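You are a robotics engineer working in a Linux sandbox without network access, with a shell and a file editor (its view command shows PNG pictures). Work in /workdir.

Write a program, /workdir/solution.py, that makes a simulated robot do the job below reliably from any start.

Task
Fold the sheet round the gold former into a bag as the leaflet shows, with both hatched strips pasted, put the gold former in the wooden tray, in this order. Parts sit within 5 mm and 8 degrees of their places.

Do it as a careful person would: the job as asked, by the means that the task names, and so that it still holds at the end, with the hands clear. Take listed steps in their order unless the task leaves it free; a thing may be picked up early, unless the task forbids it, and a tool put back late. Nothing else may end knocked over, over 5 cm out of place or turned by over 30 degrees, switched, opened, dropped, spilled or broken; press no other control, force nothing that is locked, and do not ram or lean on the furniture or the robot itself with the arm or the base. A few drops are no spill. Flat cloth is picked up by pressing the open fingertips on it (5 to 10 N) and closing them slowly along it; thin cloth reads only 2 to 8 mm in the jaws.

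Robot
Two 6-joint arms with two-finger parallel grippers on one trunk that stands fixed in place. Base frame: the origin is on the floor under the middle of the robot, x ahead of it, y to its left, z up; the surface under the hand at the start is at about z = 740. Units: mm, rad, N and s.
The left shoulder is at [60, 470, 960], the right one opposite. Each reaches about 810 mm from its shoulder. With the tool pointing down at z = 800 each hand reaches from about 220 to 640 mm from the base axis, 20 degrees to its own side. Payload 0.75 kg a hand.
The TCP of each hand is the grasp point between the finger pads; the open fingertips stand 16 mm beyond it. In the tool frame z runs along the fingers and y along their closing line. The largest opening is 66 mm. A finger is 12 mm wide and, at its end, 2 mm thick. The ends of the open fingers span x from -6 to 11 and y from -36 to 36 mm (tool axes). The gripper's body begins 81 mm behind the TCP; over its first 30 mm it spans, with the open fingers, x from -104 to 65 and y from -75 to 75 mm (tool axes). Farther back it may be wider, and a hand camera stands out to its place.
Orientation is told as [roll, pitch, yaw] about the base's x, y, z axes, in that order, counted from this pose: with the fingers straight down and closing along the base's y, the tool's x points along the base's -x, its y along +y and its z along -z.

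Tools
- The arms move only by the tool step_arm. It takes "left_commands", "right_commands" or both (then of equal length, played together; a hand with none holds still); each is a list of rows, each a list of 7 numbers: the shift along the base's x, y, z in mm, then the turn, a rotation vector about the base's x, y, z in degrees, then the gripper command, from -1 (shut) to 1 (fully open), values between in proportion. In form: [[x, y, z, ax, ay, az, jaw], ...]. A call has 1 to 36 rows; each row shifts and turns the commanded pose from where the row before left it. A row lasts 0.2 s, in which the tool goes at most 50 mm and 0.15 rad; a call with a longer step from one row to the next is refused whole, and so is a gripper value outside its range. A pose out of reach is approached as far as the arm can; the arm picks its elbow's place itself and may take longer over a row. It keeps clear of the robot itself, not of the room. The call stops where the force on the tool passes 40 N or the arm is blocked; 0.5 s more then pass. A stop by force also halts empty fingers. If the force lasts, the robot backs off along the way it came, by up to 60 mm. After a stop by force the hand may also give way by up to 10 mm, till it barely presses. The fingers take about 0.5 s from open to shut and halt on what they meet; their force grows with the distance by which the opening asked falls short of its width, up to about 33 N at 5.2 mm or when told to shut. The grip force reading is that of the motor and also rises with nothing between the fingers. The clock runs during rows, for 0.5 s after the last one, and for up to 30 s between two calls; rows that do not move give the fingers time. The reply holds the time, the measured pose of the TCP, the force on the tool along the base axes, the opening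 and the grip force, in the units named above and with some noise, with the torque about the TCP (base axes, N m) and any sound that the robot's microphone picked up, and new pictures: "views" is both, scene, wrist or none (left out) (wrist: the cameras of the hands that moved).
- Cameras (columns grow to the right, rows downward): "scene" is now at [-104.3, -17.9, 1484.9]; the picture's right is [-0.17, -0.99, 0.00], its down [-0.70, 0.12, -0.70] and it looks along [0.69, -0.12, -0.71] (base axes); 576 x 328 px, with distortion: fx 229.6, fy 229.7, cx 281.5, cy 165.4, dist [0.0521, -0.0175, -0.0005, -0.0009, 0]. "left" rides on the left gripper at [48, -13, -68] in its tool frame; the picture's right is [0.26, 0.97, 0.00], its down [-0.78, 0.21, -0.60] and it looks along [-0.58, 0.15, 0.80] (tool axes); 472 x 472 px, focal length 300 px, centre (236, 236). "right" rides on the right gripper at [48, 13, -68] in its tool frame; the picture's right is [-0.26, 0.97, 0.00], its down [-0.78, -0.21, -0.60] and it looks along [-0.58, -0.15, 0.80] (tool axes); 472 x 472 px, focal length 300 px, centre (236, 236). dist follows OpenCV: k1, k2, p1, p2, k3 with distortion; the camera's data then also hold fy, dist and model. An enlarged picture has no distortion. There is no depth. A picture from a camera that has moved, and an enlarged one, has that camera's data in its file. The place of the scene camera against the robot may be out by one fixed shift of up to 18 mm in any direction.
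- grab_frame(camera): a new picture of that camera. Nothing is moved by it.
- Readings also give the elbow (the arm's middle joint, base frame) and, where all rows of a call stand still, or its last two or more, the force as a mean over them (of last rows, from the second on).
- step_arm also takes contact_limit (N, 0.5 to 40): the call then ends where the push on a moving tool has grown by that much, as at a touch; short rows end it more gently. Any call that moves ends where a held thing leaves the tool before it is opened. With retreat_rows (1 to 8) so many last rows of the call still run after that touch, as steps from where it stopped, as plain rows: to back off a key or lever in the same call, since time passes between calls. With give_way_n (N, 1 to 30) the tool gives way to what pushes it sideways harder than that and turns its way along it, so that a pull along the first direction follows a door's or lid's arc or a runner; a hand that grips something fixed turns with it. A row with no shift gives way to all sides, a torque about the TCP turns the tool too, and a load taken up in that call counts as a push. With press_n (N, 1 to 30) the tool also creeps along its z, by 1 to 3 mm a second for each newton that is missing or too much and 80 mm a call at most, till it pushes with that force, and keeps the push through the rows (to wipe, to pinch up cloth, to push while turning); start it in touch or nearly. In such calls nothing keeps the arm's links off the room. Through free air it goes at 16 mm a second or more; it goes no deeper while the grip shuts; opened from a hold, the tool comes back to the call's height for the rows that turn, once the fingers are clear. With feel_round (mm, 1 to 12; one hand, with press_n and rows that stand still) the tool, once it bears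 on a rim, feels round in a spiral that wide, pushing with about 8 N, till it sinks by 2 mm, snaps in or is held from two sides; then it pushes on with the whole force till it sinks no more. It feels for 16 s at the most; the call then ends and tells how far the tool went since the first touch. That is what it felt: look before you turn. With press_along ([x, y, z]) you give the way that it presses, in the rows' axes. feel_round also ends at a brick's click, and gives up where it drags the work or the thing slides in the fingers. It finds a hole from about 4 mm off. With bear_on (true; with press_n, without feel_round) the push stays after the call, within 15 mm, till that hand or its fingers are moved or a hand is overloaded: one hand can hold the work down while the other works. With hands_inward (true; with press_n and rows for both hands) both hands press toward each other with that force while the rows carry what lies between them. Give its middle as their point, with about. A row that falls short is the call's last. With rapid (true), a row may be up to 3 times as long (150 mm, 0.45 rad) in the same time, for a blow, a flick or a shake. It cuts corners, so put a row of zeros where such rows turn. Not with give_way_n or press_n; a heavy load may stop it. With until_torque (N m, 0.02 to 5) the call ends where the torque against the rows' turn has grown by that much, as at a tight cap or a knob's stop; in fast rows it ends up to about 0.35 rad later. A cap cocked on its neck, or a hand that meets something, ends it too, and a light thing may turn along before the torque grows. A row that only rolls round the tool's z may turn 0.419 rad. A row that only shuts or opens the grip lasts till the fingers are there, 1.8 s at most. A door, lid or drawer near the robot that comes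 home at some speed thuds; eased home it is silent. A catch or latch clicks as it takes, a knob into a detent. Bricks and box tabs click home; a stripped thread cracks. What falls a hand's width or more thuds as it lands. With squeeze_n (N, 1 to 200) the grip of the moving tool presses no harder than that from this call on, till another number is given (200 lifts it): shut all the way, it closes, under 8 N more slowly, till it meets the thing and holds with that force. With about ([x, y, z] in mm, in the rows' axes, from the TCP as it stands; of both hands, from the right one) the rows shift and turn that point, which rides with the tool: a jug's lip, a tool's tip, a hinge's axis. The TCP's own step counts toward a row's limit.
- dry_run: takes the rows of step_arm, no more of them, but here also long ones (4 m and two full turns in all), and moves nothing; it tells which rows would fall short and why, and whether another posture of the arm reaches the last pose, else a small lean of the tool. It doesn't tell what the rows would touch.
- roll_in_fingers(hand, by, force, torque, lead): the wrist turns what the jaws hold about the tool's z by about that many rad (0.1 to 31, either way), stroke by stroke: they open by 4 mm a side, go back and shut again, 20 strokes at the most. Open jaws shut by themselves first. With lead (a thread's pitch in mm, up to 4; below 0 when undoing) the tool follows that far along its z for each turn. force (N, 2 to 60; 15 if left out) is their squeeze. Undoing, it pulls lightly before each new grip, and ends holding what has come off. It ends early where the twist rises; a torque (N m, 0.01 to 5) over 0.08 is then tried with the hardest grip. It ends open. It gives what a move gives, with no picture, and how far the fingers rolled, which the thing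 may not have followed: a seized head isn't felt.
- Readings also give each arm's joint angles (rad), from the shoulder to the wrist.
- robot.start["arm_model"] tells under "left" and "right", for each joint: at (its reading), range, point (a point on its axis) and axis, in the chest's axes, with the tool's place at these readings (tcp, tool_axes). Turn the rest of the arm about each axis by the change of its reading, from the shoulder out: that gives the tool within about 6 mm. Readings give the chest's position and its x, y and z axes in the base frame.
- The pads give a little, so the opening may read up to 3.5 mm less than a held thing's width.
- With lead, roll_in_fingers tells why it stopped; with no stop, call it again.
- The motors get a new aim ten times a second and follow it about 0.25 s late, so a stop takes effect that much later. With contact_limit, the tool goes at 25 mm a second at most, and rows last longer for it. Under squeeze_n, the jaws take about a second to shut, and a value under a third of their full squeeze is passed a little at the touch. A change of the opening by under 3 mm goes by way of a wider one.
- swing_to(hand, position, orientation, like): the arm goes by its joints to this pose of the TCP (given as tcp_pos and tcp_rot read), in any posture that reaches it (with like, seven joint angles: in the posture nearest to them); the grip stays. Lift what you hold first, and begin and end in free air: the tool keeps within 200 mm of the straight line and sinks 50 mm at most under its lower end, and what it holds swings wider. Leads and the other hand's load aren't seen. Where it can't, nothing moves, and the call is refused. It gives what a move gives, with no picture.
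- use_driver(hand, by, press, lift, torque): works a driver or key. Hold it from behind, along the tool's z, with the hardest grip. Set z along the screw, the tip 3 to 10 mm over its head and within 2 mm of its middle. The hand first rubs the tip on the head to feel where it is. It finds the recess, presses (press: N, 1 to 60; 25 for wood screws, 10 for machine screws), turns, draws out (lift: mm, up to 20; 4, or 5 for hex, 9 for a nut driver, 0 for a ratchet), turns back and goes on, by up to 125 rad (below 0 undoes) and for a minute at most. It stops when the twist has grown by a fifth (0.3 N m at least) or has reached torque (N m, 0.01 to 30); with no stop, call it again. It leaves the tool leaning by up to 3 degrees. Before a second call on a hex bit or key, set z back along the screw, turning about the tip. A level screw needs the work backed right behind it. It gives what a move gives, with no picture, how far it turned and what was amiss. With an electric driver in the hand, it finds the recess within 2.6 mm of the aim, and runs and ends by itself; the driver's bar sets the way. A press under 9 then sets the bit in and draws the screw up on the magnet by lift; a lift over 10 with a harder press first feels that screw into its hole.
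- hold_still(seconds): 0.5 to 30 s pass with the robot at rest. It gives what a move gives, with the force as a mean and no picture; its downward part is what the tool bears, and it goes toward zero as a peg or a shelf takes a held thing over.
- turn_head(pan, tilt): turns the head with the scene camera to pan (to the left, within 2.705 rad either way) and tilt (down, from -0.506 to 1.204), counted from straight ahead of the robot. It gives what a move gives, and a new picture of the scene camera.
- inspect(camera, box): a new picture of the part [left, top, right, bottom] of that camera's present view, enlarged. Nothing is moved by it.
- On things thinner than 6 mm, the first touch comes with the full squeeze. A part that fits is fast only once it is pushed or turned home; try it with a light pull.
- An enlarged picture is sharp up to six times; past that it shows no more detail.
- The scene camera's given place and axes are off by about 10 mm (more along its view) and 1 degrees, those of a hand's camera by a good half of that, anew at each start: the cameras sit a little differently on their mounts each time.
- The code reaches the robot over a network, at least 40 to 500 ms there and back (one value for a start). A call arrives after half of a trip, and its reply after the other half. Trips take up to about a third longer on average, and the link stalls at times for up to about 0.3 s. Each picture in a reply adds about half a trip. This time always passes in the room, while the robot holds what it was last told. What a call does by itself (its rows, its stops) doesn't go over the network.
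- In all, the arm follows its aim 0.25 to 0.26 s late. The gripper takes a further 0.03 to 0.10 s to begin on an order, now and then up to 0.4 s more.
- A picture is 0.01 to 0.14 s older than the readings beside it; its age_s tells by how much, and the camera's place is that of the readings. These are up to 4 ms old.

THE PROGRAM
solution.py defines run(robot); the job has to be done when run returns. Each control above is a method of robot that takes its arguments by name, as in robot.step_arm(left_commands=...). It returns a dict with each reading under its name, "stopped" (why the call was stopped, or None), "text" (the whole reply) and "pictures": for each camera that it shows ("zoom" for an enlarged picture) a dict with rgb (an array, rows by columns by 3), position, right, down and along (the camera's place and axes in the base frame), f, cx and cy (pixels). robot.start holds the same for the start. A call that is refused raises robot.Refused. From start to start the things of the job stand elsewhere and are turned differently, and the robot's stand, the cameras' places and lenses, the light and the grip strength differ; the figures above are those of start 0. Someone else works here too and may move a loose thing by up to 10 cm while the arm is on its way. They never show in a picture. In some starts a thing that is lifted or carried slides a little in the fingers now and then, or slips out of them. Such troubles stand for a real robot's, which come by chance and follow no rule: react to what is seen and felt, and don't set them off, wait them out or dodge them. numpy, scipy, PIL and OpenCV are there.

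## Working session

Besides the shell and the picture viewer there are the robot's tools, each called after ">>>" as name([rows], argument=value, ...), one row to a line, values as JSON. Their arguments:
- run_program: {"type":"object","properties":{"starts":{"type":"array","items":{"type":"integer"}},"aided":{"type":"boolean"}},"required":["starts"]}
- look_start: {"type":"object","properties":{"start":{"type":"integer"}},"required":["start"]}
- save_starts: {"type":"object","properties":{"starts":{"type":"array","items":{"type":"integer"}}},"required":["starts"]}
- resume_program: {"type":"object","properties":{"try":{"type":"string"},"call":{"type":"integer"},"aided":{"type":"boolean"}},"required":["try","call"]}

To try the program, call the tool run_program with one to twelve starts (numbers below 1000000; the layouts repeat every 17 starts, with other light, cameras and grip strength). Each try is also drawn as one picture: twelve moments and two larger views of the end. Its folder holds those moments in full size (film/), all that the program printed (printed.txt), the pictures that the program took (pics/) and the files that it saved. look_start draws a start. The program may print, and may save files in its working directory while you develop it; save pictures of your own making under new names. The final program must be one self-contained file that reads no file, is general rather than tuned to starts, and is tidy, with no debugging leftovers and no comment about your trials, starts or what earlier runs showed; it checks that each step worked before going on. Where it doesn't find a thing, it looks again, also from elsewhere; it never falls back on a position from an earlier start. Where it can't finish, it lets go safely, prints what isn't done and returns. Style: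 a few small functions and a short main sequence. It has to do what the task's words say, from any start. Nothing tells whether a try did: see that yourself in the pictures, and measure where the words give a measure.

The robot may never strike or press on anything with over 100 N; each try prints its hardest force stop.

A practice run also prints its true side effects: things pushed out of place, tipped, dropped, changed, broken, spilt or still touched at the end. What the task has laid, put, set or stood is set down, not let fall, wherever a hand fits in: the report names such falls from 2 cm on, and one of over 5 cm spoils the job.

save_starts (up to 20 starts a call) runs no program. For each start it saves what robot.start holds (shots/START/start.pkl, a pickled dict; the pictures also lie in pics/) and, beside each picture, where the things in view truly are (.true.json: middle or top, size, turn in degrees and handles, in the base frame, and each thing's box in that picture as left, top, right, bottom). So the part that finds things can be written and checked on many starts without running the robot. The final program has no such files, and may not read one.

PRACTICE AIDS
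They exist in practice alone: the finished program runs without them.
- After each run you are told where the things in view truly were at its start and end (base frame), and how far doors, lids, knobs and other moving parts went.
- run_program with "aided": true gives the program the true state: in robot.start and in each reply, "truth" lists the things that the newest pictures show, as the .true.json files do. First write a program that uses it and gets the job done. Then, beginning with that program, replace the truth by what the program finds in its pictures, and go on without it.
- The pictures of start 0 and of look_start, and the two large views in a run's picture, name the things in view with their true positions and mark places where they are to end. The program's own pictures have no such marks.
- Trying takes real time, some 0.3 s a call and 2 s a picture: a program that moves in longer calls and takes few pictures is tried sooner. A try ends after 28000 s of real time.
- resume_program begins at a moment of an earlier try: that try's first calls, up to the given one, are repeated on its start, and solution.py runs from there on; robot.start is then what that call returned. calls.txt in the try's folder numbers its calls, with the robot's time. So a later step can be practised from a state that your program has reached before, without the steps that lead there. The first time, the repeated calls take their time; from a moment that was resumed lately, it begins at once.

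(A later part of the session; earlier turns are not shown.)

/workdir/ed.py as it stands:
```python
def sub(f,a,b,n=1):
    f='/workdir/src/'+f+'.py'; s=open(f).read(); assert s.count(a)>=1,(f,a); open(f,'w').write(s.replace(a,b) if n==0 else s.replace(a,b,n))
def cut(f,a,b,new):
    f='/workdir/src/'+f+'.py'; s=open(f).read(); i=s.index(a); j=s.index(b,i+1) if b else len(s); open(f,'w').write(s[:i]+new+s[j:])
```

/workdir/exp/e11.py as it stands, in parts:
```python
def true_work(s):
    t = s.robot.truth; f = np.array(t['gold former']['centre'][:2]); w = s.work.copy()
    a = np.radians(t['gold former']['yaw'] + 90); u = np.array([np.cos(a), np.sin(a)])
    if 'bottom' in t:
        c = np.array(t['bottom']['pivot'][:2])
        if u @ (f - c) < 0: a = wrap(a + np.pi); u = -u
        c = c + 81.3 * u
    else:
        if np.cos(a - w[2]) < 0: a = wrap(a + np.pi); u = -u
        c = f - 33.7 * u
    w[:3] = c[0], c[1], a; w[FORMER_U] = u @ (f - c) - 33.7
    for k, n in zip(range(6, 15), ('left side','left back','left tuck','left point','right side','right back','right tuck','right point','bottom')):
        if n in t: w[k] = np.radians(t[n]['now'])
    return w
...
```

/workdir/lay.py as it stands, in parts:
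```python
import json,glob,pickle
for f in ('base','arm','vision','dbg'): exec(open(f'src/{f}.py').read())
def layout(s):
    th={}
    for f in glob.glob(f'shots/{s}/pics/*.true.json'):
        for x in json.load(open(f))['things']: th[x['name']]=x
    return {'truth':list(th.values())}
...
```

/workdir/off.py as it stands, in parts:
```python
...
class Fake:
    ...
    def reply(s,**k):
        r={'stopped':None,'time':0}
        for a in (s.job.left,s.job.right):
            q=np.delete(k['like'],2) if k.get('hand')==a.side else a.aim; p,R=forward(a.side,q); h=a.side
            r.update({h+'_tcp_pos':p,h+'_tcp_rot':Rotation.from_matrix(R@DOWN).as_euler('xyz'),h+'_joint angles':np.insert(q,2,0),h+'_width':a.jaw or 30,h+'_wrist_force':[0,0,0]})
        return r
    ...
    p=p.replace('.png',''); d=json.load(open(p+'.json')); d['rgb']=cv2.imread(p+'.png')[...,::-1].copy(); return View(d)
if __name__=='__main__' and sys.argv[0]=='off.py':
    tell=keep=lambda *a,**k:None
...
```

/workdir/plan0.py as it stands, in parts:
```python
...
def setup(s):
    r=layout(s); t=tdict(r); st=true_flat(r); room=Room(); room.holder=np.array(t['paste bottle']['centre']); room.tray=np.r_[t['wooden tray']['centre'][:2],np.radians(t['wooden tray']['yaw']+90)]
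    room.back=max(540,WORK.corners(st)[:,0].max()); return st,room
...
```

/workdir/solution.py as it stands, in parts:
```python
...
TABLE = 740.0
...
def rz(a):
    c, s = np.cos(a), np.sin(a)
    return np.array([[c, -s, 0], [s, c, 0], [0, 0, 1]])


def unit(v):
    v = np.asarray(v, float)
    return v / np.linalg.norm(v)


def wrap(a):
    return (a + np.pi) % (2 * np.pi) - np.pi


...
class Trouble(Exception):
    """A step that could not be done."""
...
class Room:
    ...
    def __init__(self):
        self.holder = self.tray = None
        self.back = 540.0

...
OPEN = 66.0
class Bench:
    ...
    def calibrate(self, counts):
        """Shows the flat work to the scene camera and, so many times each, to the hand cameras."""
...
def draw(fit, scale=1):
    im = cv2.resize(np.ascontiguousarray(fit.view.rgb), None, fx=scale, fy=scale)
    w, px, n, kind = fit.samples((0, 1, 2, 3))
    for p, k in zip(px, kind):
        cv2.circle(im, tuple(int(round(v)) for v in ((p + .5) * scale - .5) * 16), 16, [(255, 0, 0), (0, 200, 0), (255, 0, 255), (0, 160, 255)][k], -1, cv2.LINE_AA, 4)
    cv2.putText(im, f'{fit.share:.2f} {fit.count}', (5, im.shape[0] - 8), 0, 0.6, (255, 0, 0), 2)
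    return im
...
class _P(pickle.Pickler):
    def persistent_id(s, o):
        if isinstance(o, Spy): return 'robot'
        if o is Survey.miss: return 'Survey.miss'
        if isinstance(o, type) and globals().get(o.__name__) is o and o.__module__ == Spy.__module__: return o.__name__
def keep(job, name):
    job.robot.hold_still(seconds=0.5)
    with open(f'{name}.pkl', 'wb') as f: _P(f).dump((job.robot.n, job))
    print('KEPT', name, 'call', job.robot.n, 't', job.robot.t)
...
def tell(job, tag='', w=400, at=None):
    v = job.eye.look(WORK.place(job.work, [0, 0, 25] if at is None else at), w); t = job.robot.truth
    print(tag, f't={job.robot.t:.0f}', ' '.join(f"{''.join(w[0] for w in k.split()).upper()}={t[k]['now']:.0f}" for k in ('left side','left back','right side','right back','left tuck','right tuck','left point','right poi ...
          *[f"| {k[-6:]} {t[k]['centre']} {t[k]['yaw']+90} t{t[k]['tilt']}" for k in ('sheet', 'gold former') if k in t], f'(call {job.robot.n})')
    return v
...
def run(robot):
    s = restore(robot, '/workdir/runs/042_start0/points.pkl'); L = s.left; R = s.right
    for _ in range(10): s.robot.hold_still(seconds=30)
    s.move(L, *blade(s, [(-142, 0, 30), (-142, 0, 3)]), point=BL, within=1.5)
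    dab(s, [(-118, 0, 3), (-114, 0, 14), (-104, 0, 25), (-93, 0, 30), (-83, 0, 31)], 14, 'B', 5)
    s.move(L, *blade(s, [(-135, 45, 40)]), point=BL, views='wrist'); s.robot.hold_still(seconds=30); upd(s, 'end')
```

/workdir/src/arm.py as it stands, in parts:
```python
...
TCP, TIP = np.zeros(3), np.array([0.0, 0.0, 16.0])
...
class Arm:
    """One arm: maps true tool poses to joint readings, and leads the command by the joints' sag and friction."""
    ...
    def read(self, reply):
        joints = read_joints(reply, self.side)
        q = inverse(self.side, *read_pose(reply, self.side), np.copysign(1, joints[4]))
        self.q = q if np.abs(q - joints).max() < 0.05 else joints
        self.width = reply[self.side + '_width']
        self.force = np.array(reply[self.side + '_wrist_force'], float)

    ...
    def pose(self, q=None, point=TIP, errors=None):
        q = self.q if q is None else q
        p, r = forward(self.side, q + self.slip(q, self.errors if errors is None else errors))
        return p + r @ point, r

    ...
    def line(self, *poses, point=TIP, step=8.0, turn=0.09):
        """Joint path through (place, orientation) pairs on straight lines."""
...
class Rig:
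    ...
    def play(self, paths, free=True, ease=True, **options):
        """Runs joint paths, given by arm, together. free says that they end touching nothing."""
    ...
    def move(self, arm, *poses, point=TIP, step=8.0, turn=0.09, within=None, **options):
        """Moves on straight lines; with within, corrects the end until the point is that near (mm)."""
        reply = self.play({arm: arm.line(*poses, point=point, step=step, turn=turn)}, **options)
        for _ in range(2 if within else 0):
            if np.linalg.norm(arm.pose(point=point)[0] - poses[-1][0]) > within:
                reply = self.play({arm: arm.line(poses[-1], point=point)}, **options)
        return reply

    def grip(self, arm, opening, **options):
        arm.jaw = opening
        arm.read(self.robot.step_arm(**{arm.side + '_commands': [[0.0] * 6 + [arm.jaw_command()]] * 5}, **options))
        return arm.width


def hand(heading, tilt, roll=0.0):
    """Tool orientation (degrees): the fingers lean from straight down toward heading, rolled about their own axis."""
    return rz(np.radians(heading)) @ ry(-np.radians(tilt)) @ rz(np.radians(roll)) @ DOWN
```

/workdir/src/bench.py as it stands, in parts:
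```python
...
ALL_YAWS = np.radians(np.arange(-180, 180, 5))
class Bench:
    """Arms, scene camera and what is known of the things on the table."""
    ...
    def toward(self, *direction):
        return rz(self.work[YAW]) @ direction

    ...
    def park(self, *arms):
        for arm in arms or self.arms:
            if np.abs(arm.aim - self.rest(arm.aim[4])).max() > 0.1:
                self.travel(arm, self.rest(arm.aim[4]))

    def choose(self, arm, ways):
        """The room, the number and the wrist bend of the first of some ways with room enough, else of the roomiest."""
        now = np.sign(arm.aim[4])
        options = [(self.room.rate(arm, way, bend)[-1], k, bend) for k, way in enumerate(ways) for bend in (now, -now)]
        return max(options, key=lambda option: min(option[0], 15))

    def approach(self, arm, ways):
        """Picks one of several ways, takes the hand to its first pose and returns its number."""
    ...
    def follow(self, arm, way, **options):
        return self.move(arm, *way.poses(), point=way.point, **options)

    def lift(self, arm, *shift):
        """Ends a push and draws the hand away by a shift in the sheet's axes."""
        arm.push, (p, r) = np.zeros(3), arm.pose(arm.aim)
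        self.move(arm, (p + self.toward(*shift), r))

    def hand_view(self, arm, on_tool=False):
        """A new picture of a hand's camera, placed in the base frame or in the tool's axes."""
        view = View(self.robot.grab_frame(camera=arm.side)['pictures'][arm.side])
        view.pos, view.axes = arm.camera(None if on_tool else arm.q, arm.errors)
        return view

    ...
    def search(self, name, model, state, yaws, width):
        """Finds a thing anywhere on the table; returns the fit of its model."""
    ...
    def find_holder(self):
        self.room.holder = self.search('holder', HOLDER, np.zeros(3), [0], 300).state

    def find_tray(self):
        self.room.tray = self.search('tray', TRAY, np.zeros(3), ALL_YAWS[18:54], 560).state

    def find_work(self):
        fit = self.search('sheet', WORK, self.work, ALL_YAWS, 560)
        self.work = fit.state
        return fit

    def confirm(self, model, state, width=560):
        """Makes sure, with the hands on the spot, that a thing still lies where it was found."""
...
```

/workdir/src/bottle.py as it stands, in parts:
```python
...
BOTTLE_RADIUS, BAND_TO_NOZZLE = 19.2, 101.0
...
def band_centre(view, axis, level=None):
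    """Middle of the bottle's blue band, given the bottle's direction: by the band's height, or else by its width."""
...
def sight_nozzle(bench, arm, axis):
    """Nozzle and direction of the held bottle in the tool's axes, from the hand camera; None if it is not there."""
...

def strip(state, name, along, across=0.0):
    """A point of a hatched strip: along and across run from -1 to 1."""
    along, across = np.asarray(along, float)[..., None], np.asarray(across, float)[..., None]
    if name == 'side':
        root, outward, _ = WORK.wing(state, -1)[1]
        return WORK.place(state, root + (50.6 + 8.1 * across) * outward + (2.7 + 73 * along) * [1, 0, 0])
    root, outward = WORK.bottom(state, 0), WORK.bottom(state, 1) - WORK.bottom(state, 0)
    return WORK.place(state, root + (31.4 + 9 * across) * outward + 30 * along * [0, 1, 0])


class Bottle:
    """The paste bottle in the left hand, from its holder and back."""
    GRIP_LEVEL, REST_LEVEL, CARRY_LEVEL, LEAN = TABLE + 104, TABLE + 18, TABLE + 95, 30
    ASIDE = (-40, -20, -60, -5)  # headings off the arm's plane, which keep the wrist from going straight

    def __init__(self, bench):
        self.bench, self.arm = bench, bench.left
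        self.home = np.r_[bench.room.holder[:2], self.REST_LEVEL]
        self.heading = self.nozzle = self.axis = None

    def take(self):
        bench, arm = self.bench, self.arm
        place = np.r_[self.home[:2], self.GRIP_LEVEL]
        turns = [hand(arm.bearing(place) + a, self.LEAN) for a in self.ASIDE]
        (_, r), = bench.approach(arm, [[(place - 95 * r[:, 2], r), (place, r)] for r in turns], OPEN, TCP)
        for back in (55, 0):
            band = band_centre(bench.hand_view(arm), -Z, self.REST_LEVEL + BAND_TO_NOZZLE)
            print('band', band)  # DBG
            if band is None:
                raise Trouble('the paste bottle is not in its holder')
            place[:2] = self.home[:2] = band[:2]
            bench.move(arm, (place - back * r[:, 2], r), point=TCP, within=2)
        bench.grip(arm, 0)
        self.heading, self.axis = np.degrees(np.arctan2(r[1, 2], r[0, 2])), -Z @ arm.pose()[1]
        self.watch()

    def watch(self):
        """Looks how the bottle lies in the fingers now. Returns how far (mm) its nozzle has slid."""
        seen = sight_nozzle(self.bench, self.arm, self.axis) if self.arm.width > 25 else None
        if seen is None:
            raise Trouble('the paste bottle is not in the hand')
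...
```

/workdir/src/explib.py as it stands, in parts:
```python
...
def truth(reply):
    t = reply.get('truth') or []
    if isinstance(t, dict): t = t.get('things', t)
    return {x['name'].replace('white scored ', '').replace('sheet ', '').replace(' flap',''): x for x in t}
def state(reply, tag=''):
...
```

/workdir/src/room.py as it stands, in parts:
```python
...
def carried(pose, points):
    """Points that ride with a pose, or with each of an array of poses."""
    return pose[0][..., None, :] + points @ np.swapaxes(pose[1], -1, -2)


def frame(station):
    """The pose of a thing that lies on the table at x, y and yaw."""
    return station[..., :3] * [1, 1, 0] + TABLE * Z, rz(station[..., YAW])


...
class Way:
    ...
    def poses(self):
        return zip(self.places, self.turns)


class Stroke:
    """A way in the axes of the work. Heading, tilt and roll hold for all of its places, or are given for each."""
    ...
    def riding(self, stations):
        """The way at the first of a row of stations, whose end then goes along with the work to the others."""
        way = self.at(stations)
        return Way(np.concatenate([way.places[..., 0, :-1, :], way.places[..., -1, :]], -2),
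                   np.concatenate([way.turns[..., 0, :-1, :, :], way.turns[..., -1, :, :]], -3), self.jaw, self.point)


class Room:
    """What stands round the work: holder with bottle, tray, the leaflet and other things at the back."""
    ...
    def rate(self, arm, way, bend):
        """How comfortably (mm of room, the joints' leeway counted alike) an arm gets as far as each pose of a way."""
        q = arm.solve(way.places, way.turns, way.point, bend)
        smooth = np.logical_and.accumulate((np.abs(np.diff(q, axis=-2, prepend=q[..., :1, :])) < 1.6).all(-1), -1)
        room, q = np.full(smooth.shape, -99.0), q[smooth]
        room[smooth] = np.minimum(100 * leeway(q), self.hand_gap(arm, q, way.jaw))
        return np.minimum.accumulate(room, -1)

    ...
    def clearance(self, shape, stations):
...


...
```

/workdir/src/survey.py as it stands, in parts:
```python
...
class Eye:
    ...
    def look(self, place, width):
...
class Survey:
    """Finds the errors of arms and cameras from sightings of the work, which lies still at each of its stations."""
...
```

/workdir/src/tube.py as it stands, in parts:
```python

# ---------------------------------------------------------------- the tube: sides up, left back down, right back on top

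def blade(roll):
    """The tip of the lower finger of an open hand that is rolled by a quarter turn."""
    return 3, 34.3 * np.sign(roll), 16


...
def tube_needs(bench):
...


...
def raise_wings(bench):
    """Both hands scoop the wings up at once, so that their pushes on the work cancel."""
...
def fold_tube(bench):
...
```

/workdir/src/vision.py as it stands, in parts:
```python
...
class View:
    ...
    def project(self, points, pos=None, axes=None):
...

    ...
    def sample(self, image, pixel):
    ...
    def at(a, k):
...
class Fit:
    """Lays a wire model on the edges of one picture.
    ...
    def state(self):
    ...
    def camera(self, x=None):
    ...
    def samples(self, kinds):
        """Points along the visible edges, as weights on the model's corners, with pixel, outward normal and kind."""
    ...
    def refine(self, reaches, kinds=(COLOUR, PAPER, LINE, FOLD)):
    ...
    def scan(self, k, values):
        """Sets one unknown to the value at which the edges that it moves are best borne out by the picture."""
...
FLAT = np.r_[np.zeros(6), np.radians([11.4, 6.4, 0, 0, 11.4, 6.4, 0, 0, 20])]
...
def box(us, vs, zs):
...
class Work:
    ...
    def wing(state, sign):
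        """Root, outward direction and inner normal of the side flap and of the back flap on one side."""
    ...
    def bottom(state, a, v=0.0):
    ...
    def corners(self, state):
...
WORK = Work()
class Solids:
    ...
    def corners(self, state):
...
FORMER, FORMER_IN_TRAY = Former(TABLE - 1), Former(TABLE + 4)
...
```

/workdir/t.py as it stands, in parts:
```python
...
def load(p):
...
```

View /workdir/pics/m1.png

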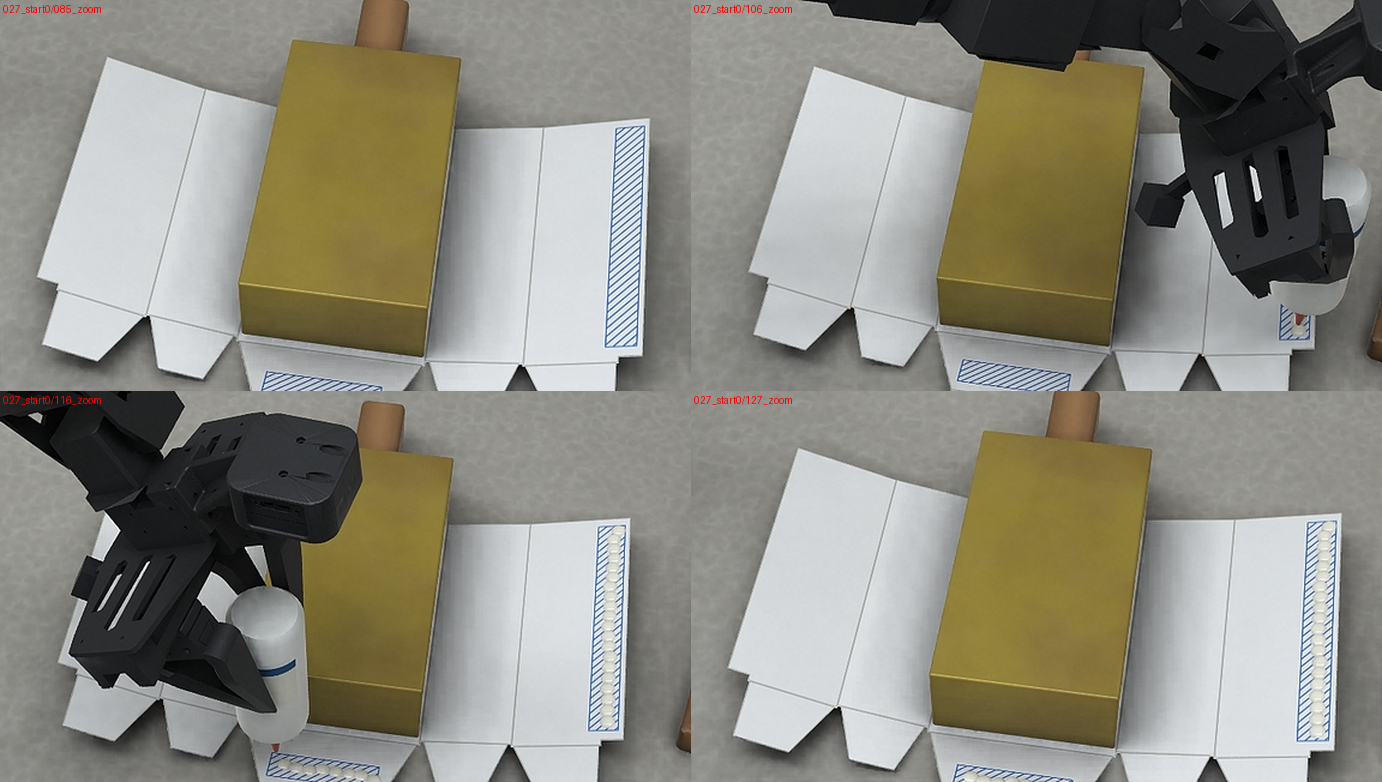

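```bash
cd /workdir && python - <<'E'
from ed import *
cut('bottle','def strip(',None,'''def strip(state, name, along, across=0.0):
    """A point of a hatched strip in the sheet's axes: along and across run from -1 to 1."""
    along, across = np.asarray(along, float)[..., None], np.asarray(across, float)[..., None]
    if name == 'side':
        root, outward, _ = WORK.wing(state, -1)[1]
        return root + (50.6 + 8.1 * across) * outward + (2.7 + 69 * along) * U
    root, outward = WORK.bottom(state, 0), WORK.bottom(state, 1) - WORK.bottom(state, 0)
    return root + (31.4 + 9 * across) * outward + 26 * along * [0, 1, 0]


def bare_spots(bench, name):
    """The places along a strip at which the scene camera shows blue hatching all the way across, so no paste."""
    along = np.linspace(-0.9, 0.9, 16 if name == 'side' else 6)
    view = bench.eye.look(bench.at(*strip(bench.work, name, 0)), 400)
    fit = Fit(view, WORK, bench.work, 0, 0.001, 2).refine((6, 3))
    nearby = along[:, None, None] + np.linspace(-1, 1, 15) / len(along)
    points = strip(bench.work, name, nearby, np.linspace(-0.7, 0.7, 15)[:, None])
    pixels = view.project(WORK.place(bench.work, points), *fit.camera())
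    blue, seen = -view.sample(view.yellow, pixels).mean(2), view.sample(view.dark, pixels).mean((1, 2)) < 0.1
    print('   blue', (100 * blue.min(1)).round(), (100 * blue.max(1)).round(), seen * 1); show(fit, 'paste')  # DBG
    return along[seen & (blue.min(1) > 0.35 * np.median(blue.max(1)))]


class Bottle:
    """The paste bottle in the left hand, from its holder and back."""
    GRIP_LEVEL, REST_LEVEL, CARRY_LEVEL, LEAN = TABLE + 104, TABLE + 18, TABLE + 95, 30
    ASIDE = (-40, -20, -60, -5)  # headings off the arm's plane, which keep the wrist from going straight
    NOZZLE = (GRIP_LEVEL - REST_LEVEL) * -Z @ hand(0, LEAN)

    def __init__(self, bench):
        self.bench, self.arm = bench, bench.left
        self.home = self.heading = self.nozzle = self.axis = None

    def take(self):
        bench, arm = self.bench, self.arm
        bench.park(arm)
        bench.find_holder()
        place = np.r_[bench.room.holder[:2], self.GRIP_LEVEL]
        turns = hand(arm.bearing(place) + self.ASIDE, self.LEAN)
        r = turns[bench.approach(arm, [Way(place - [[95], [0]] * r[:, 2], np.array([r, r]), OPEN, TCP) for r in turns])]
        for back in (55, 0):
            band = band_centre(bench.hand_view(arm), -Z, self.REST_LEVEL + BAND_TO_NOZZLE)
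            print('   band', band)  # DBG
            if band is None or np.linalg.norm(band[:2] - place[:2]) > 20:
                raise Trouble('the paste bottle is not in its holder')
            place[:2] = band[:2]
            bench.move(arm, (place - back * r[:, 2], r), point=TCP, within=2)
        bench.grip(arm, 0)
        self.home, self.heading, self.axis = np.r_[place[:2], self.REST_LEVEL], self.facing(), -Z @ arm.pose()[1]
        self.nozzle = self.NOZZLE
        self.watch()

    def watch(self):
        """Looks how the bottle lies in the fingers now. Returns how far (mm) its nozzle has slid."""
        seen = sight_nozzle(self.bench, self.arm, self.axis) if self.arm.width > 25 else None
        if seen is None:
            raise Trouble('the paste bottle is not in the hand')
        slid = np.linalg.norm(seen[0] - self.nozzle)
        self.nozzle, self.axis = seen
        t = self.bench.robot.truth.get('paste bottle'); print('   nozzle', self.nozzle, self.axis * 57, self.arm.pose(point=self.nozzle)[0] - t['centre'] + 63 * Z if t else '')  # DBG
        return slid

    def carry(self, *places, heading, **options):
        """Takes the nozzle through places with the bottle upright."""
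        upright = hand(heading, np.degrees(np.arctan2(self.axis[0], self.axis[2])))
        self.bench.move(self.arm, *[(p, upright) for p in places], point=self.nozzle, **options)

    def facing(self):
        ahead = self.arm.pose()[1][:, 2]
        return np.degrees(np.arctan2(ahead[1], ahead[0]))

    def fly(self, place, heading):
        over = [np.r_[p[:2], self.CARRY_LEVEL] for p in (self.arm.pose(point=self.nozzle)[0], place)]
        self.carry(over[0], heading=self.facing(), free=False)
        self.carry(over[1], heading=heading, step=16)
        self.watch()

    def hover(self, place, heading):
        for _ in range(3):
            self.carry(place, heading=heading, within=1.5)
            if self.watch() < 2.5:
                break

    def draw(self, ends):
        rooms = np.minimum(line_rooms(self.bench, ends), 15)
        heading = self.arm.bearing(ends.mean(0)) + self.ASIDE[rooms.argmax()]
        self.fly(ends[0], heading)
        self.hover(ends[0] + 15 * Z, heading)
        self.carry(*ends, ends[1] + 15 * Z, heading=heading, step=4, free=False)
        self.fly(self.home, self.heading)

    def put_back(self):
        bench, arm = self.bench, self.arm
        self.hover(self.home + 62 * Z, self.heading)
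        self.carry(self.home + Z, heading=self.heading, step=5, free=False)
        bench.grip(arm, OPEN)
        p, r = arm.pose()
        bench.move(arm, (p + 70 * Z - 20 * r[:, 2], r))


def line_rooms(bench, ends):
    """The room for drawing the nozzle between two ends, for each of the hand's headings."""
    bearing = bench.left.bearing(ends.mean(-2, keepdims=True))
    ways = [Way(ends, hand(bearing + aside, Bottle.LEAN), 2 * BOTTLE_RADIUS, Bottle.NOZZLE) for aside in Bottle.ASIDE]
    return np.array([bench.room.rate(bench.left, way, 1)[..., -1] for way in ways])


def paste_room(bench, name, stations):
    return line_rooms(bench, carried(frame(stations), strip(FLAT, name, (-1, 1)))).max(0)


def paste(bench, name):
    """Draws paste along a strip, and again a little lower wherever none has been laid."""
    bottle, bare = Bottle(bench), np.array([-1.0, 1.0])
    bottle.take()
    for depth in (1, 3, 5):
        span = np.clip([bare.max() + 0.15, bare.min() - 0.15], -1, 1)
        bottle.draw(WORK.place(bench.work, strip(bench.work, name, span, 0.2 * (name == 'bottom')) - depth * Z))
        bare = bare_spots(bench, name)
        if not len(bare):
            break
    bottle.put_back()
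    if len(bare) > 1:
        raise Trouble(f'the {name} strip takes no paste')
''')
E
cat > src/end.py <<'E'


# ---------------------------------------------------------------- the tube's end: tucks in, points down, bottom up

END = np.array([-80.0, 0, 25])
BRACES = [Stroke([(126, 0, 80), (126, 0, 27)], 180, tilt, 180, 55, TCP) for tilt in (33, 27)]


class Brace:
    """The right hand holds the former by its handle. Its readings tell where the work yields to."""

    def __init__(self, bench):
        self.bench, self.arm = bench, bench.right
        take_handle(bench, self.arm, [stroke.at(bench.work) for stroke in BRACES], WORK, bench.work)
        self.posture, self.marks = self.arm.aim, None
        self.anchor()
        self.against(None, 0)

    def anchor(self):
        p, r = self.arm.pose(point=TCP)
        self.marks = (WORK.place(self.bench.work, [END, (126, 0, 25)]) - p) @ r

    def track(self):
        end, handle = carried(self.arm.pose(point=TCP), self.marks)
        u = unit((handle - end)[:2])
        self.bench.work[:3] = *end[:2] - END[0] * u, np.arctan2(u[1], u[0])

    def against(self, way, force):
        """Runs a way of the left hand that pushes along the former with this force, while the right one answers it."""
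        bench, left = self.bench, self.bench.left
        left.push, self.arm.push = bench.toward(force, 0, -0.12 * force), bench.toward(-0.9 * force, 0, -3)
        paths = {left: left.line(*way.poses(), point=way.point)} if way else {}
        bench.rig.play({**paths, self.arm: [self.posture]}, free=False, ease=not force)
        self.track()


def take_handle(bench, arm, ways, model, state):
    """Shuts a hand on the former's handle at the second pose of one of the ways, and returns that way's number."""
    k = bench.approach(arm, ways)
    bench.confirm(model, state)
    bench.follow(arm, ways[k][1:2], within=1.5)
    if not 22 < bench.grip(arm, 0) < 33:
        raise Trouble('the hand has missed the handle')
    return k


def flap_strokes(flap, roll):
    """The blade lays a flap over by its far end, bears on its crease, and draws back to where the camera sees it."""
    s, heading = 1 if flap in (L_TUCK, L_POINT) else -1, 0
    if flap in (L_TUCK, R_TUCK):
        lay = [(-135, 68, 30), (-101, 68, 26), (-98.5, 43, 26), (-90, 35, 26), (-83, 32, 26), (-100, 43, 26)]
        crease, view, heading = [(-92, 45.5, 26), (-80, 45.5, 26), (-78, 45.5, 26)], (-140, 45, 24), -8 * s
    elif flap in (L_POINT, R_POINT):
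        lay = [(-135, 25, 64), (-100, 25, 62), (-98, 25, 50), (-92, 25, 45)]
        crease, view = [(-88, 25, 45.5), (-81.5, 25, 46.5), (-79.5, 25, 46.5)], (-140, 25, 35)
    else:
        lay = [(-142, 0, 35), (-142, 0, 3), (-118, 0, 3), (-114, 0, 14), (-104, 0, 25)]
        crease, view = [(-93, 0, 30), (-83, 0, 31), (-81, 0, 31)], (-135, 45 * np.sign(roll), 40)
    places = np.array(lay + crease + [np.array(crease[1]) - 22 * U, view]) * [1, s, 1]
    turns = np.r_[[0] * len(lay), [heading] * 4, 0]
    return Stroke(places, turns, 55, roll, OPEN, blade(roll))


def blade_reach(roll):
    """The outermost poses of all strokes at the tube's end."""
    places = [(-135, 68, 64), (-101, 68, 26), (-80, 45, 26), (-142, 0, 3), (-135, -68, 30), (-101, -68, 26),
              (-80, -45, 26), (-80, -25, 47)]
    return Stroke(places, np.array([0, 0, -8, 0, 0, 0, 8, 0]), 55, roll, OPEN, blade(roll))


BLADE_ROLLS = (-90, 90)
HOOKS = [Stroke([(86.5, 0, 85), (86.5, 0, 60), (86.5, 0, 49), (86.5, 0, 48), (0, 0, 48), (-72, 0, 48), (-92, 0, 45)],
                heading, 35, 0, 0, (8, 0, 16)) for heading in (-15, 15)]


def end_needs(bench):
    def in_sight(stations):
        sight = bench.eye.whole.pos - carried(frame(stations), END[None])[:, 0]
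        return 3 * (23 - 41 * (sight * frame(stations)[1][..., 0]).sum(1) / sight[:, 2])
    room, lane = bench.room, np.vstack([footprint(bench.work), box((-255, -190), (-51, 51), (1, 50))])
    return [lambda s: 100 * (-np.sin(s[:, YAW]) - 0.5), lambda s: s[:, X] - 318, in_sight,
            lambda s: 3 * room.clearance(lane, s), partial(room.best, bench.right, BRACES),
            partial(room.best, bench.left, HOOKS), partial(room.best, bench.left, [*map(blade_reach, BLADE_ROLLS)]),
            partial(paste_room, bench, 'bottom')]


def look_at_end(bench, brace):
    """Fits the work to what the left hand's camera shows of it."""
    left = bench.left
    fit = Fit(bench.hand_view(left), WORK, bench.work, 0, 0.02, 4, bench.at(*END)).refine((16, 8, 5, 3))
    print('   end fit', round(fit.share, 2), fit.count, fit.x[-6:-3] * 57.3, fit.x[-3:] @ rz(bench.work[YAW]))  # DBG
    return fit


def fold_flap(bench, brace, flap, roll):
    """Folds one flap of the end and returns the angle (degrees) at which it stays."""
    stroke, left = flap_strokes(flap, roll), bench.left
    bench.follow(left, stroke.at(bench.work)[:2], within=1.5)
    bench.follow(left, stroke.at(bench.work)[2:-5], step=5, free=False)
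    brace.track()
    way = stroke.at(bench.work)
    bench.follow(left, way[-5:-3], step=5, free=False, ease=False)
    brace.against(way[-3:-2], 14 if flap == BOTTOM else 17)
    tell(bench, f'pressed {flap}', blade(roll))  # DBG
    if flap == BOTTOM:
        bench.robot.hold_still(seconds=6)
    brace.against(way[-2:-1], 0)
    bench.follow(left, stroke.at(bench.work)[-1:])
    bench.work[flap] = np.radians(84)
    if flap == BOTTOM:
        bench.work[[L_TUCK, R_TUCK, L_POINT, R_POINT, BOTTOM]] = np.pi / 2
    fit = look_at_end(bench, brace)
    fit.scan(flap, np.radians(np.arange(0, 91, 3))); show(fit, f'flap{flap}')
    tell(bench, f'seen {np.degrees(fit.state[flap]):.0f}')  # DBG
    return np.degrees(fit.state[flap])


def fold_flaps(bench, brace, flaps):
    roll = BLADE_ROLLS[bench.approach(bench.left, [blade_reach(roll).at(bench.work) for roll in BLADE_ROLLS])]
    for flap in flaps:
        fold_flap(bench, brace, flap, roll)
    bench.park(bench.left)


def push_bag_off(bench, brace):
    """The shut fingertips slide along the former's top and drive the bag's mouth before them."""
    left, ways = bench.left, [stroke.at(bench.work) for stroke in HOOKS]
    way = ways[bench.approach(left, ways)]
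    bench.follow(left, way[1:2], within=1.5)
    bench.follow(left, way[2:3], step=4, free=False, ease=False)
    left.push = -6 * Z
    tell(bench, 'hooked', way.point)  # DBG
    bench.follow(left, way[3:-2], step=5, free=False, ease=False); tell(bench, 'half', way.point)  # DBG
    bench.follow(left, way[-2:-1], step=5, free=False, ease=False)
    tell(bench, 'nearly', way.point)  # DBG
    left.push = np.zeros(3)
    bench.follow(left, way[-1:], step=5, free=False)
    tell(bench, 'off', way.point)  # DBG
    bench.lift(left, 0, 0, 25)
    bench.park(left)
    brace.track()


# ---------------------------------------------------------------- the former into the tray

GRIPS = [Stroke([(122, 0, 80), (122, 0, 26)], heading, tilt, roll, 55, TCP)
         for tilt in (10, 0, 20, 32) for heading, roll in ((180, 0), (180, 180), (0, 0)) if heading or tilt < 25]


def ways_to_tray(former, tray):
    """Ways of a hand that take the former by its handle, carry it just over the tray's rim and set it down there."""
    share = np.r_[0, np.linspace(0, 1, 9), 1]
    for yaw in sorted(former[YAW] + wrap(tray[YAW] + np.array([0, np.pi]) - former[YAW]), key=lambda a: np.cos(a)):
        yaws = former[YAW] + (yaw - former[YAW]) * share ** 2
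        start = former[:2] + 33.7 * rz(former[YAW])[:2, 0]
        stations = np.c_[start + np.outer(share, tray[:2] - start) - 33.7 * rz(yaws)[:, :2, 0], yaws]
        for stroke in GRIPS:
            way = stroke.riding(stations)
            way.places[2:, 2] += np.r_[[32] * 9, 4]
            yield way


def put_former_in_tray(bench):
    bench.find_tray()
    former = bench.search('former', FORMER, np.zeros(3), ALL_YAWS, 560).state
    ways = list(ways_to_tray(former, bench.room.tray))
    arm = max(bench.arms[::-1], key=lambda a: min(bench.choose(a, ways)[0], 15))
    way = ways[take_handle(bench, arm, ways, FORMER, former)]
    bench.follow(arm, way[2:3], within=2); tell(bench, 'lifted')  # DBG
    bench.follow(arm, way[2:-1], within=2)
    tell(bench, 'over')  # DBG
    bench.follow(arm, way[-1:], step=4, free=False)
    tell(bench, 'down')  # DBG
    bench.grip(arm, 50)
    bench.park()
E
cat > src/dbg.py <<'E'


def draw(fit, scale=1):
    im = cv2.resize(np.ascontiguousarray(fit.view.rgb), None, fx=scale, fy=scale)
    w, px, n, kind = fit.samples((0, 1, 2, 3))
    for p, k in zip(px, kind):
        cv2.circle(im, tuple(int(round(v)) for v in ((p + .5) * scale - .5) * 16), 16, [(255, 0, 0), (0, 200, 0), (255, 0, 255), (0, 160, 255)][k], -1, cv2.LINE_AA, 4)
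    cv2.putText(im, f'{fit.share:.2f} {fit.count}', (5, im.shape[0] - 8), 0, 0.6, (255, 0, 0), 2)
    return im
def show(fit, name):
    n = Spy.me.n if Spy.me else 0; cv2.imwrite(f'v{n:03d}_{name}.jpg', draw(fit)[..., ::-1])
    v = fit.view; np.savez_compressed(f'v{n:03d}_{name}.npz', rgb=v.rgb, position=v.pos, right=v.axes[:, 0], down=v.axes[:, 1], along=v.axes[:, 2], f=v.f, cx=v.centre[0] + .5, cy=v.centre[1] + .5, state=fit.prior[:-6])
def sheet(ims, cols, name, scale=1):
    h = max(i.shape[0] for i in ims); w = max(i.shape[1] for i in ims); rows = (len(ims) + cols - 1) // cols
    M = np.zeros((h * rows, w * cols, 3), np.uint8)
    for k, i in enumerate(ims): M[k // cols * h:k // cols * h + i.shape[0], k % cols * w:k % cols * w + i.shape[1]] = i
    cv2.imwrite(name, cv2.resize(M, None, fx=scale, fy=scale, interpolation=cv2.INTER_AREA)[..., ::-1])
def tdict(reply):
    return {x['name'].replace('white scored ', '').replace('sheet ', '').replace(' flap',''): x for x in reply.get('truth') or []}
def true_flat(reply):
    t = tdict(reply)
    ref = {('gold former','centre'):(33.7,0),('sheet','centre'):(0,0),('bottom','centre'):(-102.4,0),('bottom','pivot'):(-81.3,0),('left back','centre'):(1.1,127.8),('left back','pivot'):(1.4,98.8),('left point','centre'):(-95.7,126),('left point','pivot'):(-80,122.3),('left side','centre'):(1.4,74.4),('left tuck','centre'):(-92,74.4),('right back','centre'):(1.1,-129.3),('right back','pivot'):(1.4,-100.3),('right point','centre'):(-95.7,-127.4),('right point','pivot'):(-80,-123.7),('right side','centre'):(1.4,-75.3),('right tuck','centre'):(-92,-75.3)}
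    a = np.array([complex(*v) for k, v in ref.items() if k[0] in t]); b = np.array([complex(*t[k[0]][k[1]][:2]) for k in ref if k[0] in t])
    r = ((b - b.mean()) * np.conj(a - a.mean())).sum(); r /= abs(r); o = b.mean() - r * a.mean()
    s = FLAT.copy(); s[:3] = o.real, o.imag, np.angle(r); return s
import pickle, io, traceback
np.set_printoptions(precision=1, suppress=True, linewidth=220)
class Spy:
    me = None
    def __init__(s, robot): Spy.me = s; s.r = robot; s.n = 0; s.start = robot.start; s.Refused = robot.Refused; s.last = robot.start; s.t = robot.start.get('time', 0); s.truth = tdict(robot.start)
    def __getattr__(s, k):
        f = getattr(s.r, k)
        def g(**kw):
            s.n += 1; r = f(**kw); s.last = r; s.t = r.get('time', s.t); s.truth.update(tdict(r))
            if r.get('stopped'): print('STOPPED', s.n, r['stopped'])
            for l in r.get('text', '').split('\n'):
                if 'sound' in l or 'thud' in l: print('SOUND', s.n, l)
            return r
        return g
class _P(pickle.Pickler):
    def persistent_id(s, o):
        if isinstance(o, Spy): return 'robot'
        if o is Survey.miss: return 'Survey.miss'
        if isinstance(o, type) and globals().get(o.__name__) is o and o.__module__ == Spy.__module__: return o.__name__
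def keep(job, name):
    job.robot.hold_still(seconds=0.5)
    with open(f'{name}.pkl', 'wb') as f: _P(f).dump((job.robot.n, job))
    print('KEPT', name, 'call', job.robot.n, 't', job.robot.t)
def restore(robot, blob):
    spy = Spy(robot); u = pickle.Unpickler(io.BytesIO(blob) if isinstance(blob, bytes) else open(blob, 'rb'))
    u.persistent_load = lambda k: spy if k == 'robot' else eval(k)
    spy.n, job = u.load()
    return job
def tell(job, tag='', point=None):
    if not job.robot.truth: return print(tag, f't={job.robot.t:.0f} (call {job.robot.n})')
    v = job.eye.look(WORK.place(job.work, [0, 0, 25]), 520); t = job.robot.truth; F = rz(job.work[YAW]); o = job.at(0, 0, 0)
    cv2.imwrite(f'v{job.robot.n:03d}_T{tag.split()[0]}.jpg', v.rgb[..., ::-1])
    print(tag, f't={job.robot.t:.0f}', ' '.join(f"{''.join(w[0] for w in k.split()).upper()}={t[k]['now']:.0f}" for k in ('left side','left back','right side','right back','left tuck','right tuck','left point','right point','bottom') if k in t),
          *[f"| {k[-6:]} {(t[k]['centre'] - o) @ F - d} {np.degrees(wrap(2 * (np.radians(t[k]['yaw'] + 90) - job.work[YAW]))) / 2:.0f} t{t[k]['tilt']}" for k, d in (('sheet', 0), ('gold former', np.array([33.7, 0, 25]))) if k in t],
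          '' if point is None else f'tip {(job.left.pose(point=np.array(point))[0] - o) @ F}', f'({job.robot.n})')
    return v
E
cat > plan1.py <<'E'
import time,sys,json,glob
for f in 'base arm vision survey room bench push bottle tube end dbg'.split(): exec(open(f'src/{f}.py').read())
def layout(s):
    th={}
    for f in glob.glob(f'shots/{s}/pics/*.true.json'):
        for x in json.load(open(f))['things']: th[x['name']]=x
    return {'truth':list(th.values())}
def mkarm(side):
    a=Arm.__new__(Arm); a.side=side; a.errors=np.zeros(13); a.q=a.aim=np.array([0,-.3,1.8,0,1.3,0]); a.jaw=66; return a
def setup(s,rng=None):
    r=layout(s); t=tdict(r); b=Bench.__new__(Bench); b.left,b.right=b.arms=mkarm('left'),mkarm('right'); b.work=true_flat(r); room=b.room=Room()
    room.holder=np.array(t['paste bottle']['centre']); room.tray=np.r_[t['wooden tray']['centre'][:2],np.radians(t['wooden tray']['yaw']+90)]
    if rng is not None:
        for a in b.arms: a.errors[:6]=rng.normal(size=6)*[.015,.015,.015,.03,.04,.06]
    room.back=max(540,WORK.corners(b.work)[:,0].max()); b.eye=type('E',(),{})(); b.eye.whole=type('E',(),{'pos':np.array([-104,20,1480.])})(); return b
def sim(b,pushes,needs,yaws,rng):
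    log=[]
    def shove(bench,push,count):
        st=push.stations(bench.work[:3])[:count+1]; g=bench.room.clearance(footprint(bench.work),st).min()
        bench.work[:3]=st[-1]+rng.normal(size=3)*[2.5,2.5,.025]; log.append(f'{pushes.index(push)}x{count}({g:.0f})')
    globals()['shove']=shove; b.find_work=lambda:None; t=time.time()
    try: arrange(b,pushes,needs,yaws); res='ok'
    except Trouble as e: res='FAIL '+str(e)[:25]
    return f"{res} {' '.join(log)} -> {(b.work[:3]*[1,1,57.3]).round()} room {least_room(needs,b.work[None,:3])[0]:.0f} {time.time()-t:.0f}s"
_p=print; print=lambda *a,**k:None
if __name__=='__main__':
  for s in map(int,sys.argv[1:]):
    rng=np.random.default_rng(s); b=setup(s%17,rng if s>16 else None)
    _p(s,(b.work[:3]*[1,1,57.3]).round(),sim(b,SHEET_PUSHES,tube_needs(b),np.r_[-30:31:10,150:211:10],rng))
    b.work[[L_SIDE,L_BACK,R_SIDE,R_BACK]]=np.pi/2
    _p('      ',sim(b,TUBE_PUSHES,end_needs(b),np.r_[-120:-49:10],rng),flush=True)
E
export OMP_NUM_THREADS=1 OPENBLAS_NUM_THREADS=1; (python plan1.py 0 1 2 3 4 5 6 7 > /tmp/a.txt 2>&1 &) ; python plan1.py 8 9 10 11 12 13 14 15 16; sleep 5; cat /tmp/a.txt
```

```text
8 [ 408.  120. -163.] ok 5x5(8) -> [ 403.  142. -195.] room 12 2s
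       ok 2x12(11) 4x8(6) 2x8(26) -> [398. 124. -74.] room 12 3s
9 [ 359.    3. -164.] ok 4x4(9) -> [ 346.   42. -167.] room 14 2s
       ok 2x11(16) -> [ 387.    7. -101.] room 15 1s
10 [ 481.   98. -145.] ok 5x4(8) 7x7(46) -> [ 402.  102. -170.] room 20 5s
       ok 2x10(31) -> [ 436.   66. -109.] room 10 3s
11 [330. 203.  -7.] ok 6x3(12) -> [331. 172.  13.] room 11 1s
       ok 5x10(8) 1x3(7) 5x9(7) 3x3(30) 2x2(9) -> [ 335.  121. -108.] room 6 7s
12 [ 371.  152. -125.] ok 5x3(8) 3x8(17) -> [ 383.   83. -192.] room 18 2s
       ok 2x11(45) 6x6(42) -> [339.  50. -89.] room 20 2s
13 [ 439.  254. -151.] ok 3x6(8) 7x12(3) -> [ 337.  195. -185.] room 5 3s
       ok 4x7(11) 2x3(22) 2x12(22) -> [393. 213. -95.] room 9 3s
14 [437. 225. 168.] ok 1x9(8) -> [419. 135. 165.] room 15 3s
       ok 2x11(34) 6x4(34) -> [388. 103. 259.] room 20 2s
15 [380.  83.  63.] ok 5x6(3) 3x3(23) -> [386.  93.  10.] room 20 2s
       ok 5x12(29) 3x3(82) -> [395.  55. -81.] room 20 2s
16 [377. 256.  89.] ok 0x12(12) 2x9(-10) 6x5(-1) -> [358. 173. 172.] room 17 3s
       ok 2x11(32) 6x1(63) 2x7(18) -> [406. 131. 286.] room 18 4s
0 [352. 237.   2.] ok 4x8(4) -> [356. 157.   3.] room 19 2s
       ok 5x12(42) 3x3(57) -> [361. 116. -87.] room 18 2s
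1 [397. 165.  27.] ok 3x6(8) 4x10(10) -> [369. 137.  -8.] room 16 2s
       ok 5x12(16) 3x2(18) -> [350.  99. -91.] room 15 2s
2 [ 441.  115. -141.] ok 3x9(6) -> [ 463.   16. -195.] room 20 4s
       ok 3x1(32) 2x10(43) 6x8(48) -> [379.   3. -92.] room 20 4s
3 [ 461.  129. -128.] ok 7x10(8) 5x7(20) -> [ 384.   73. -170.] room 20 4s
       ok 2x8(53) 6x6(54) 4x1(56) -> [334.  54. -89.] room 12 3s
4 [348. 166.  -4.] ok 1x1(13) -> [347. 175.  -2.] room 12 1s
       ok 5x9(15) 3x7(9) 2x2(11) 2x3(13) 4x5(6) -> [387. 132. -68.] room 8 7s
5 [410.  79.  70.] ok 2x12(8) 6x5(7) -> [375. 115. 172.] room 20 5s
       ok 2x3(49) 2x11(28) -> [416.  59. 255.] room 20 3s
6 [387. 248. -59.] ok 6x11(-3) -> [337. 145.   3.] room 19 2s
       ok 5x9(24) 3x7(29) -> [394. 136. -91.] room 20 2s
7 [419. 119. -57.] ok 0x2(9) 6x9(8) -> [355.  50.  -5.] room 15 4s
       ok 5x5(31) 3x6(27) -> [399.  70. -72.] room 20 2s
```

```bash
cd /workdir && grep -h "calibrate(" runs/021_start0/solution.py | tail -1 | cut -c1-200; python - <<'E'
from ed import *
sub('room',"        self.holder = self.tray = None\n","        self.holder = self.tray = np.array([5000.0, 0, 0])  # out of the way until they have been seen\n")
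E
cat > src/main.py <<'E'


# ---------------------------------------------------------------- the job

def get_ready(bench):
    bench.find_holder()
    bench.find_tray()
    for arm in bench.arms:
        bench.calibrate(arm, 10)
    bench.find_work()
    bench.room.back = max(bench.room.back, WORK.corners(bench.work)[:, 0].max())


def lay_out_sheet(bench):
    bench.find_holder()
    bench.find_tray()
    bench.find_work()
    arrange(bench, SHEET_PUSHES, tube_needs(bench), np.r_[-30:31:10, 150:211:10])


def make_tube(bench):
    raise_wings(bench)
    fold_tube(bench)


def lay_out_tube(bench):
    bench.find_tray()
    bench.find_work()
    arrange(bench, TUBE_PUSHES, end_needs(bench), np.r_[-120:-49:10])


def hold_former(bench):
    bench.brace = Brace(bench)


def strip_bag(bench):
    push_bag_off(bench, bench.brace)
    bench.lift(bench.right, 0, 0, 0)
    bench.grip(bench.right, 50)
    bench.park()


STEPS = (('ready', get_ready),
         ('laid', lay_out_sheet),
         ('pasted', partial(paste, name='side')),
         ('tube', make_tube),
         ('turned', lay_out_tube),
         ('held', hold_former),
         ('flaps', lambda bench: fold_flaps(bench, bench.brace, (L_TUCK, R_TUCK, L_POINT, R_POINT))),
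         ('pasted2', partial(paste, name='bottom')),
         ('closed', lambda bench: fold_flaps(bench, bench.brace, (BOTTOM,))),
         ('off', strip_bag),
         ('tray', put_former_in_tray))
E
cat > dev.sh <<'E'
#!/bin/bash
# dev.sh [stop] [pkl]   builds a development solution.py
cd /workdir; cat src/{base,arm,vision,survey,room,bench,push,bottle,tube,end,main,dbg}.py > solution.py
cat >> solution.py <<X
def run(robot):
    stop, pkl = '$1', '$2'; names = [n for n, _ in STEPS]
    b = restore(robot, '/workdir/runs/' + pkl + '.pkl') if pkl else Bench(Spy(robot))
    for name, step in STEPS[names.index(pkl.split('/')[1]) + 1 if pkl else 0:]:
        try: step(b)
        except Exception:
            print(traceback.format_exc()[-900:]); tell(b, 'FAILED ' + name); return
        tell(b, '== ' + name); keep(b, name)
        if name == stop: break
X
E
chmod +x dev.sh; ./dev.sh
```

```text
    j.calibrate({j.right: 8, L: 4}); j.find_things(); print(j.work[:3], j.room.holder); tell(j); keep(j, 'posed')
```

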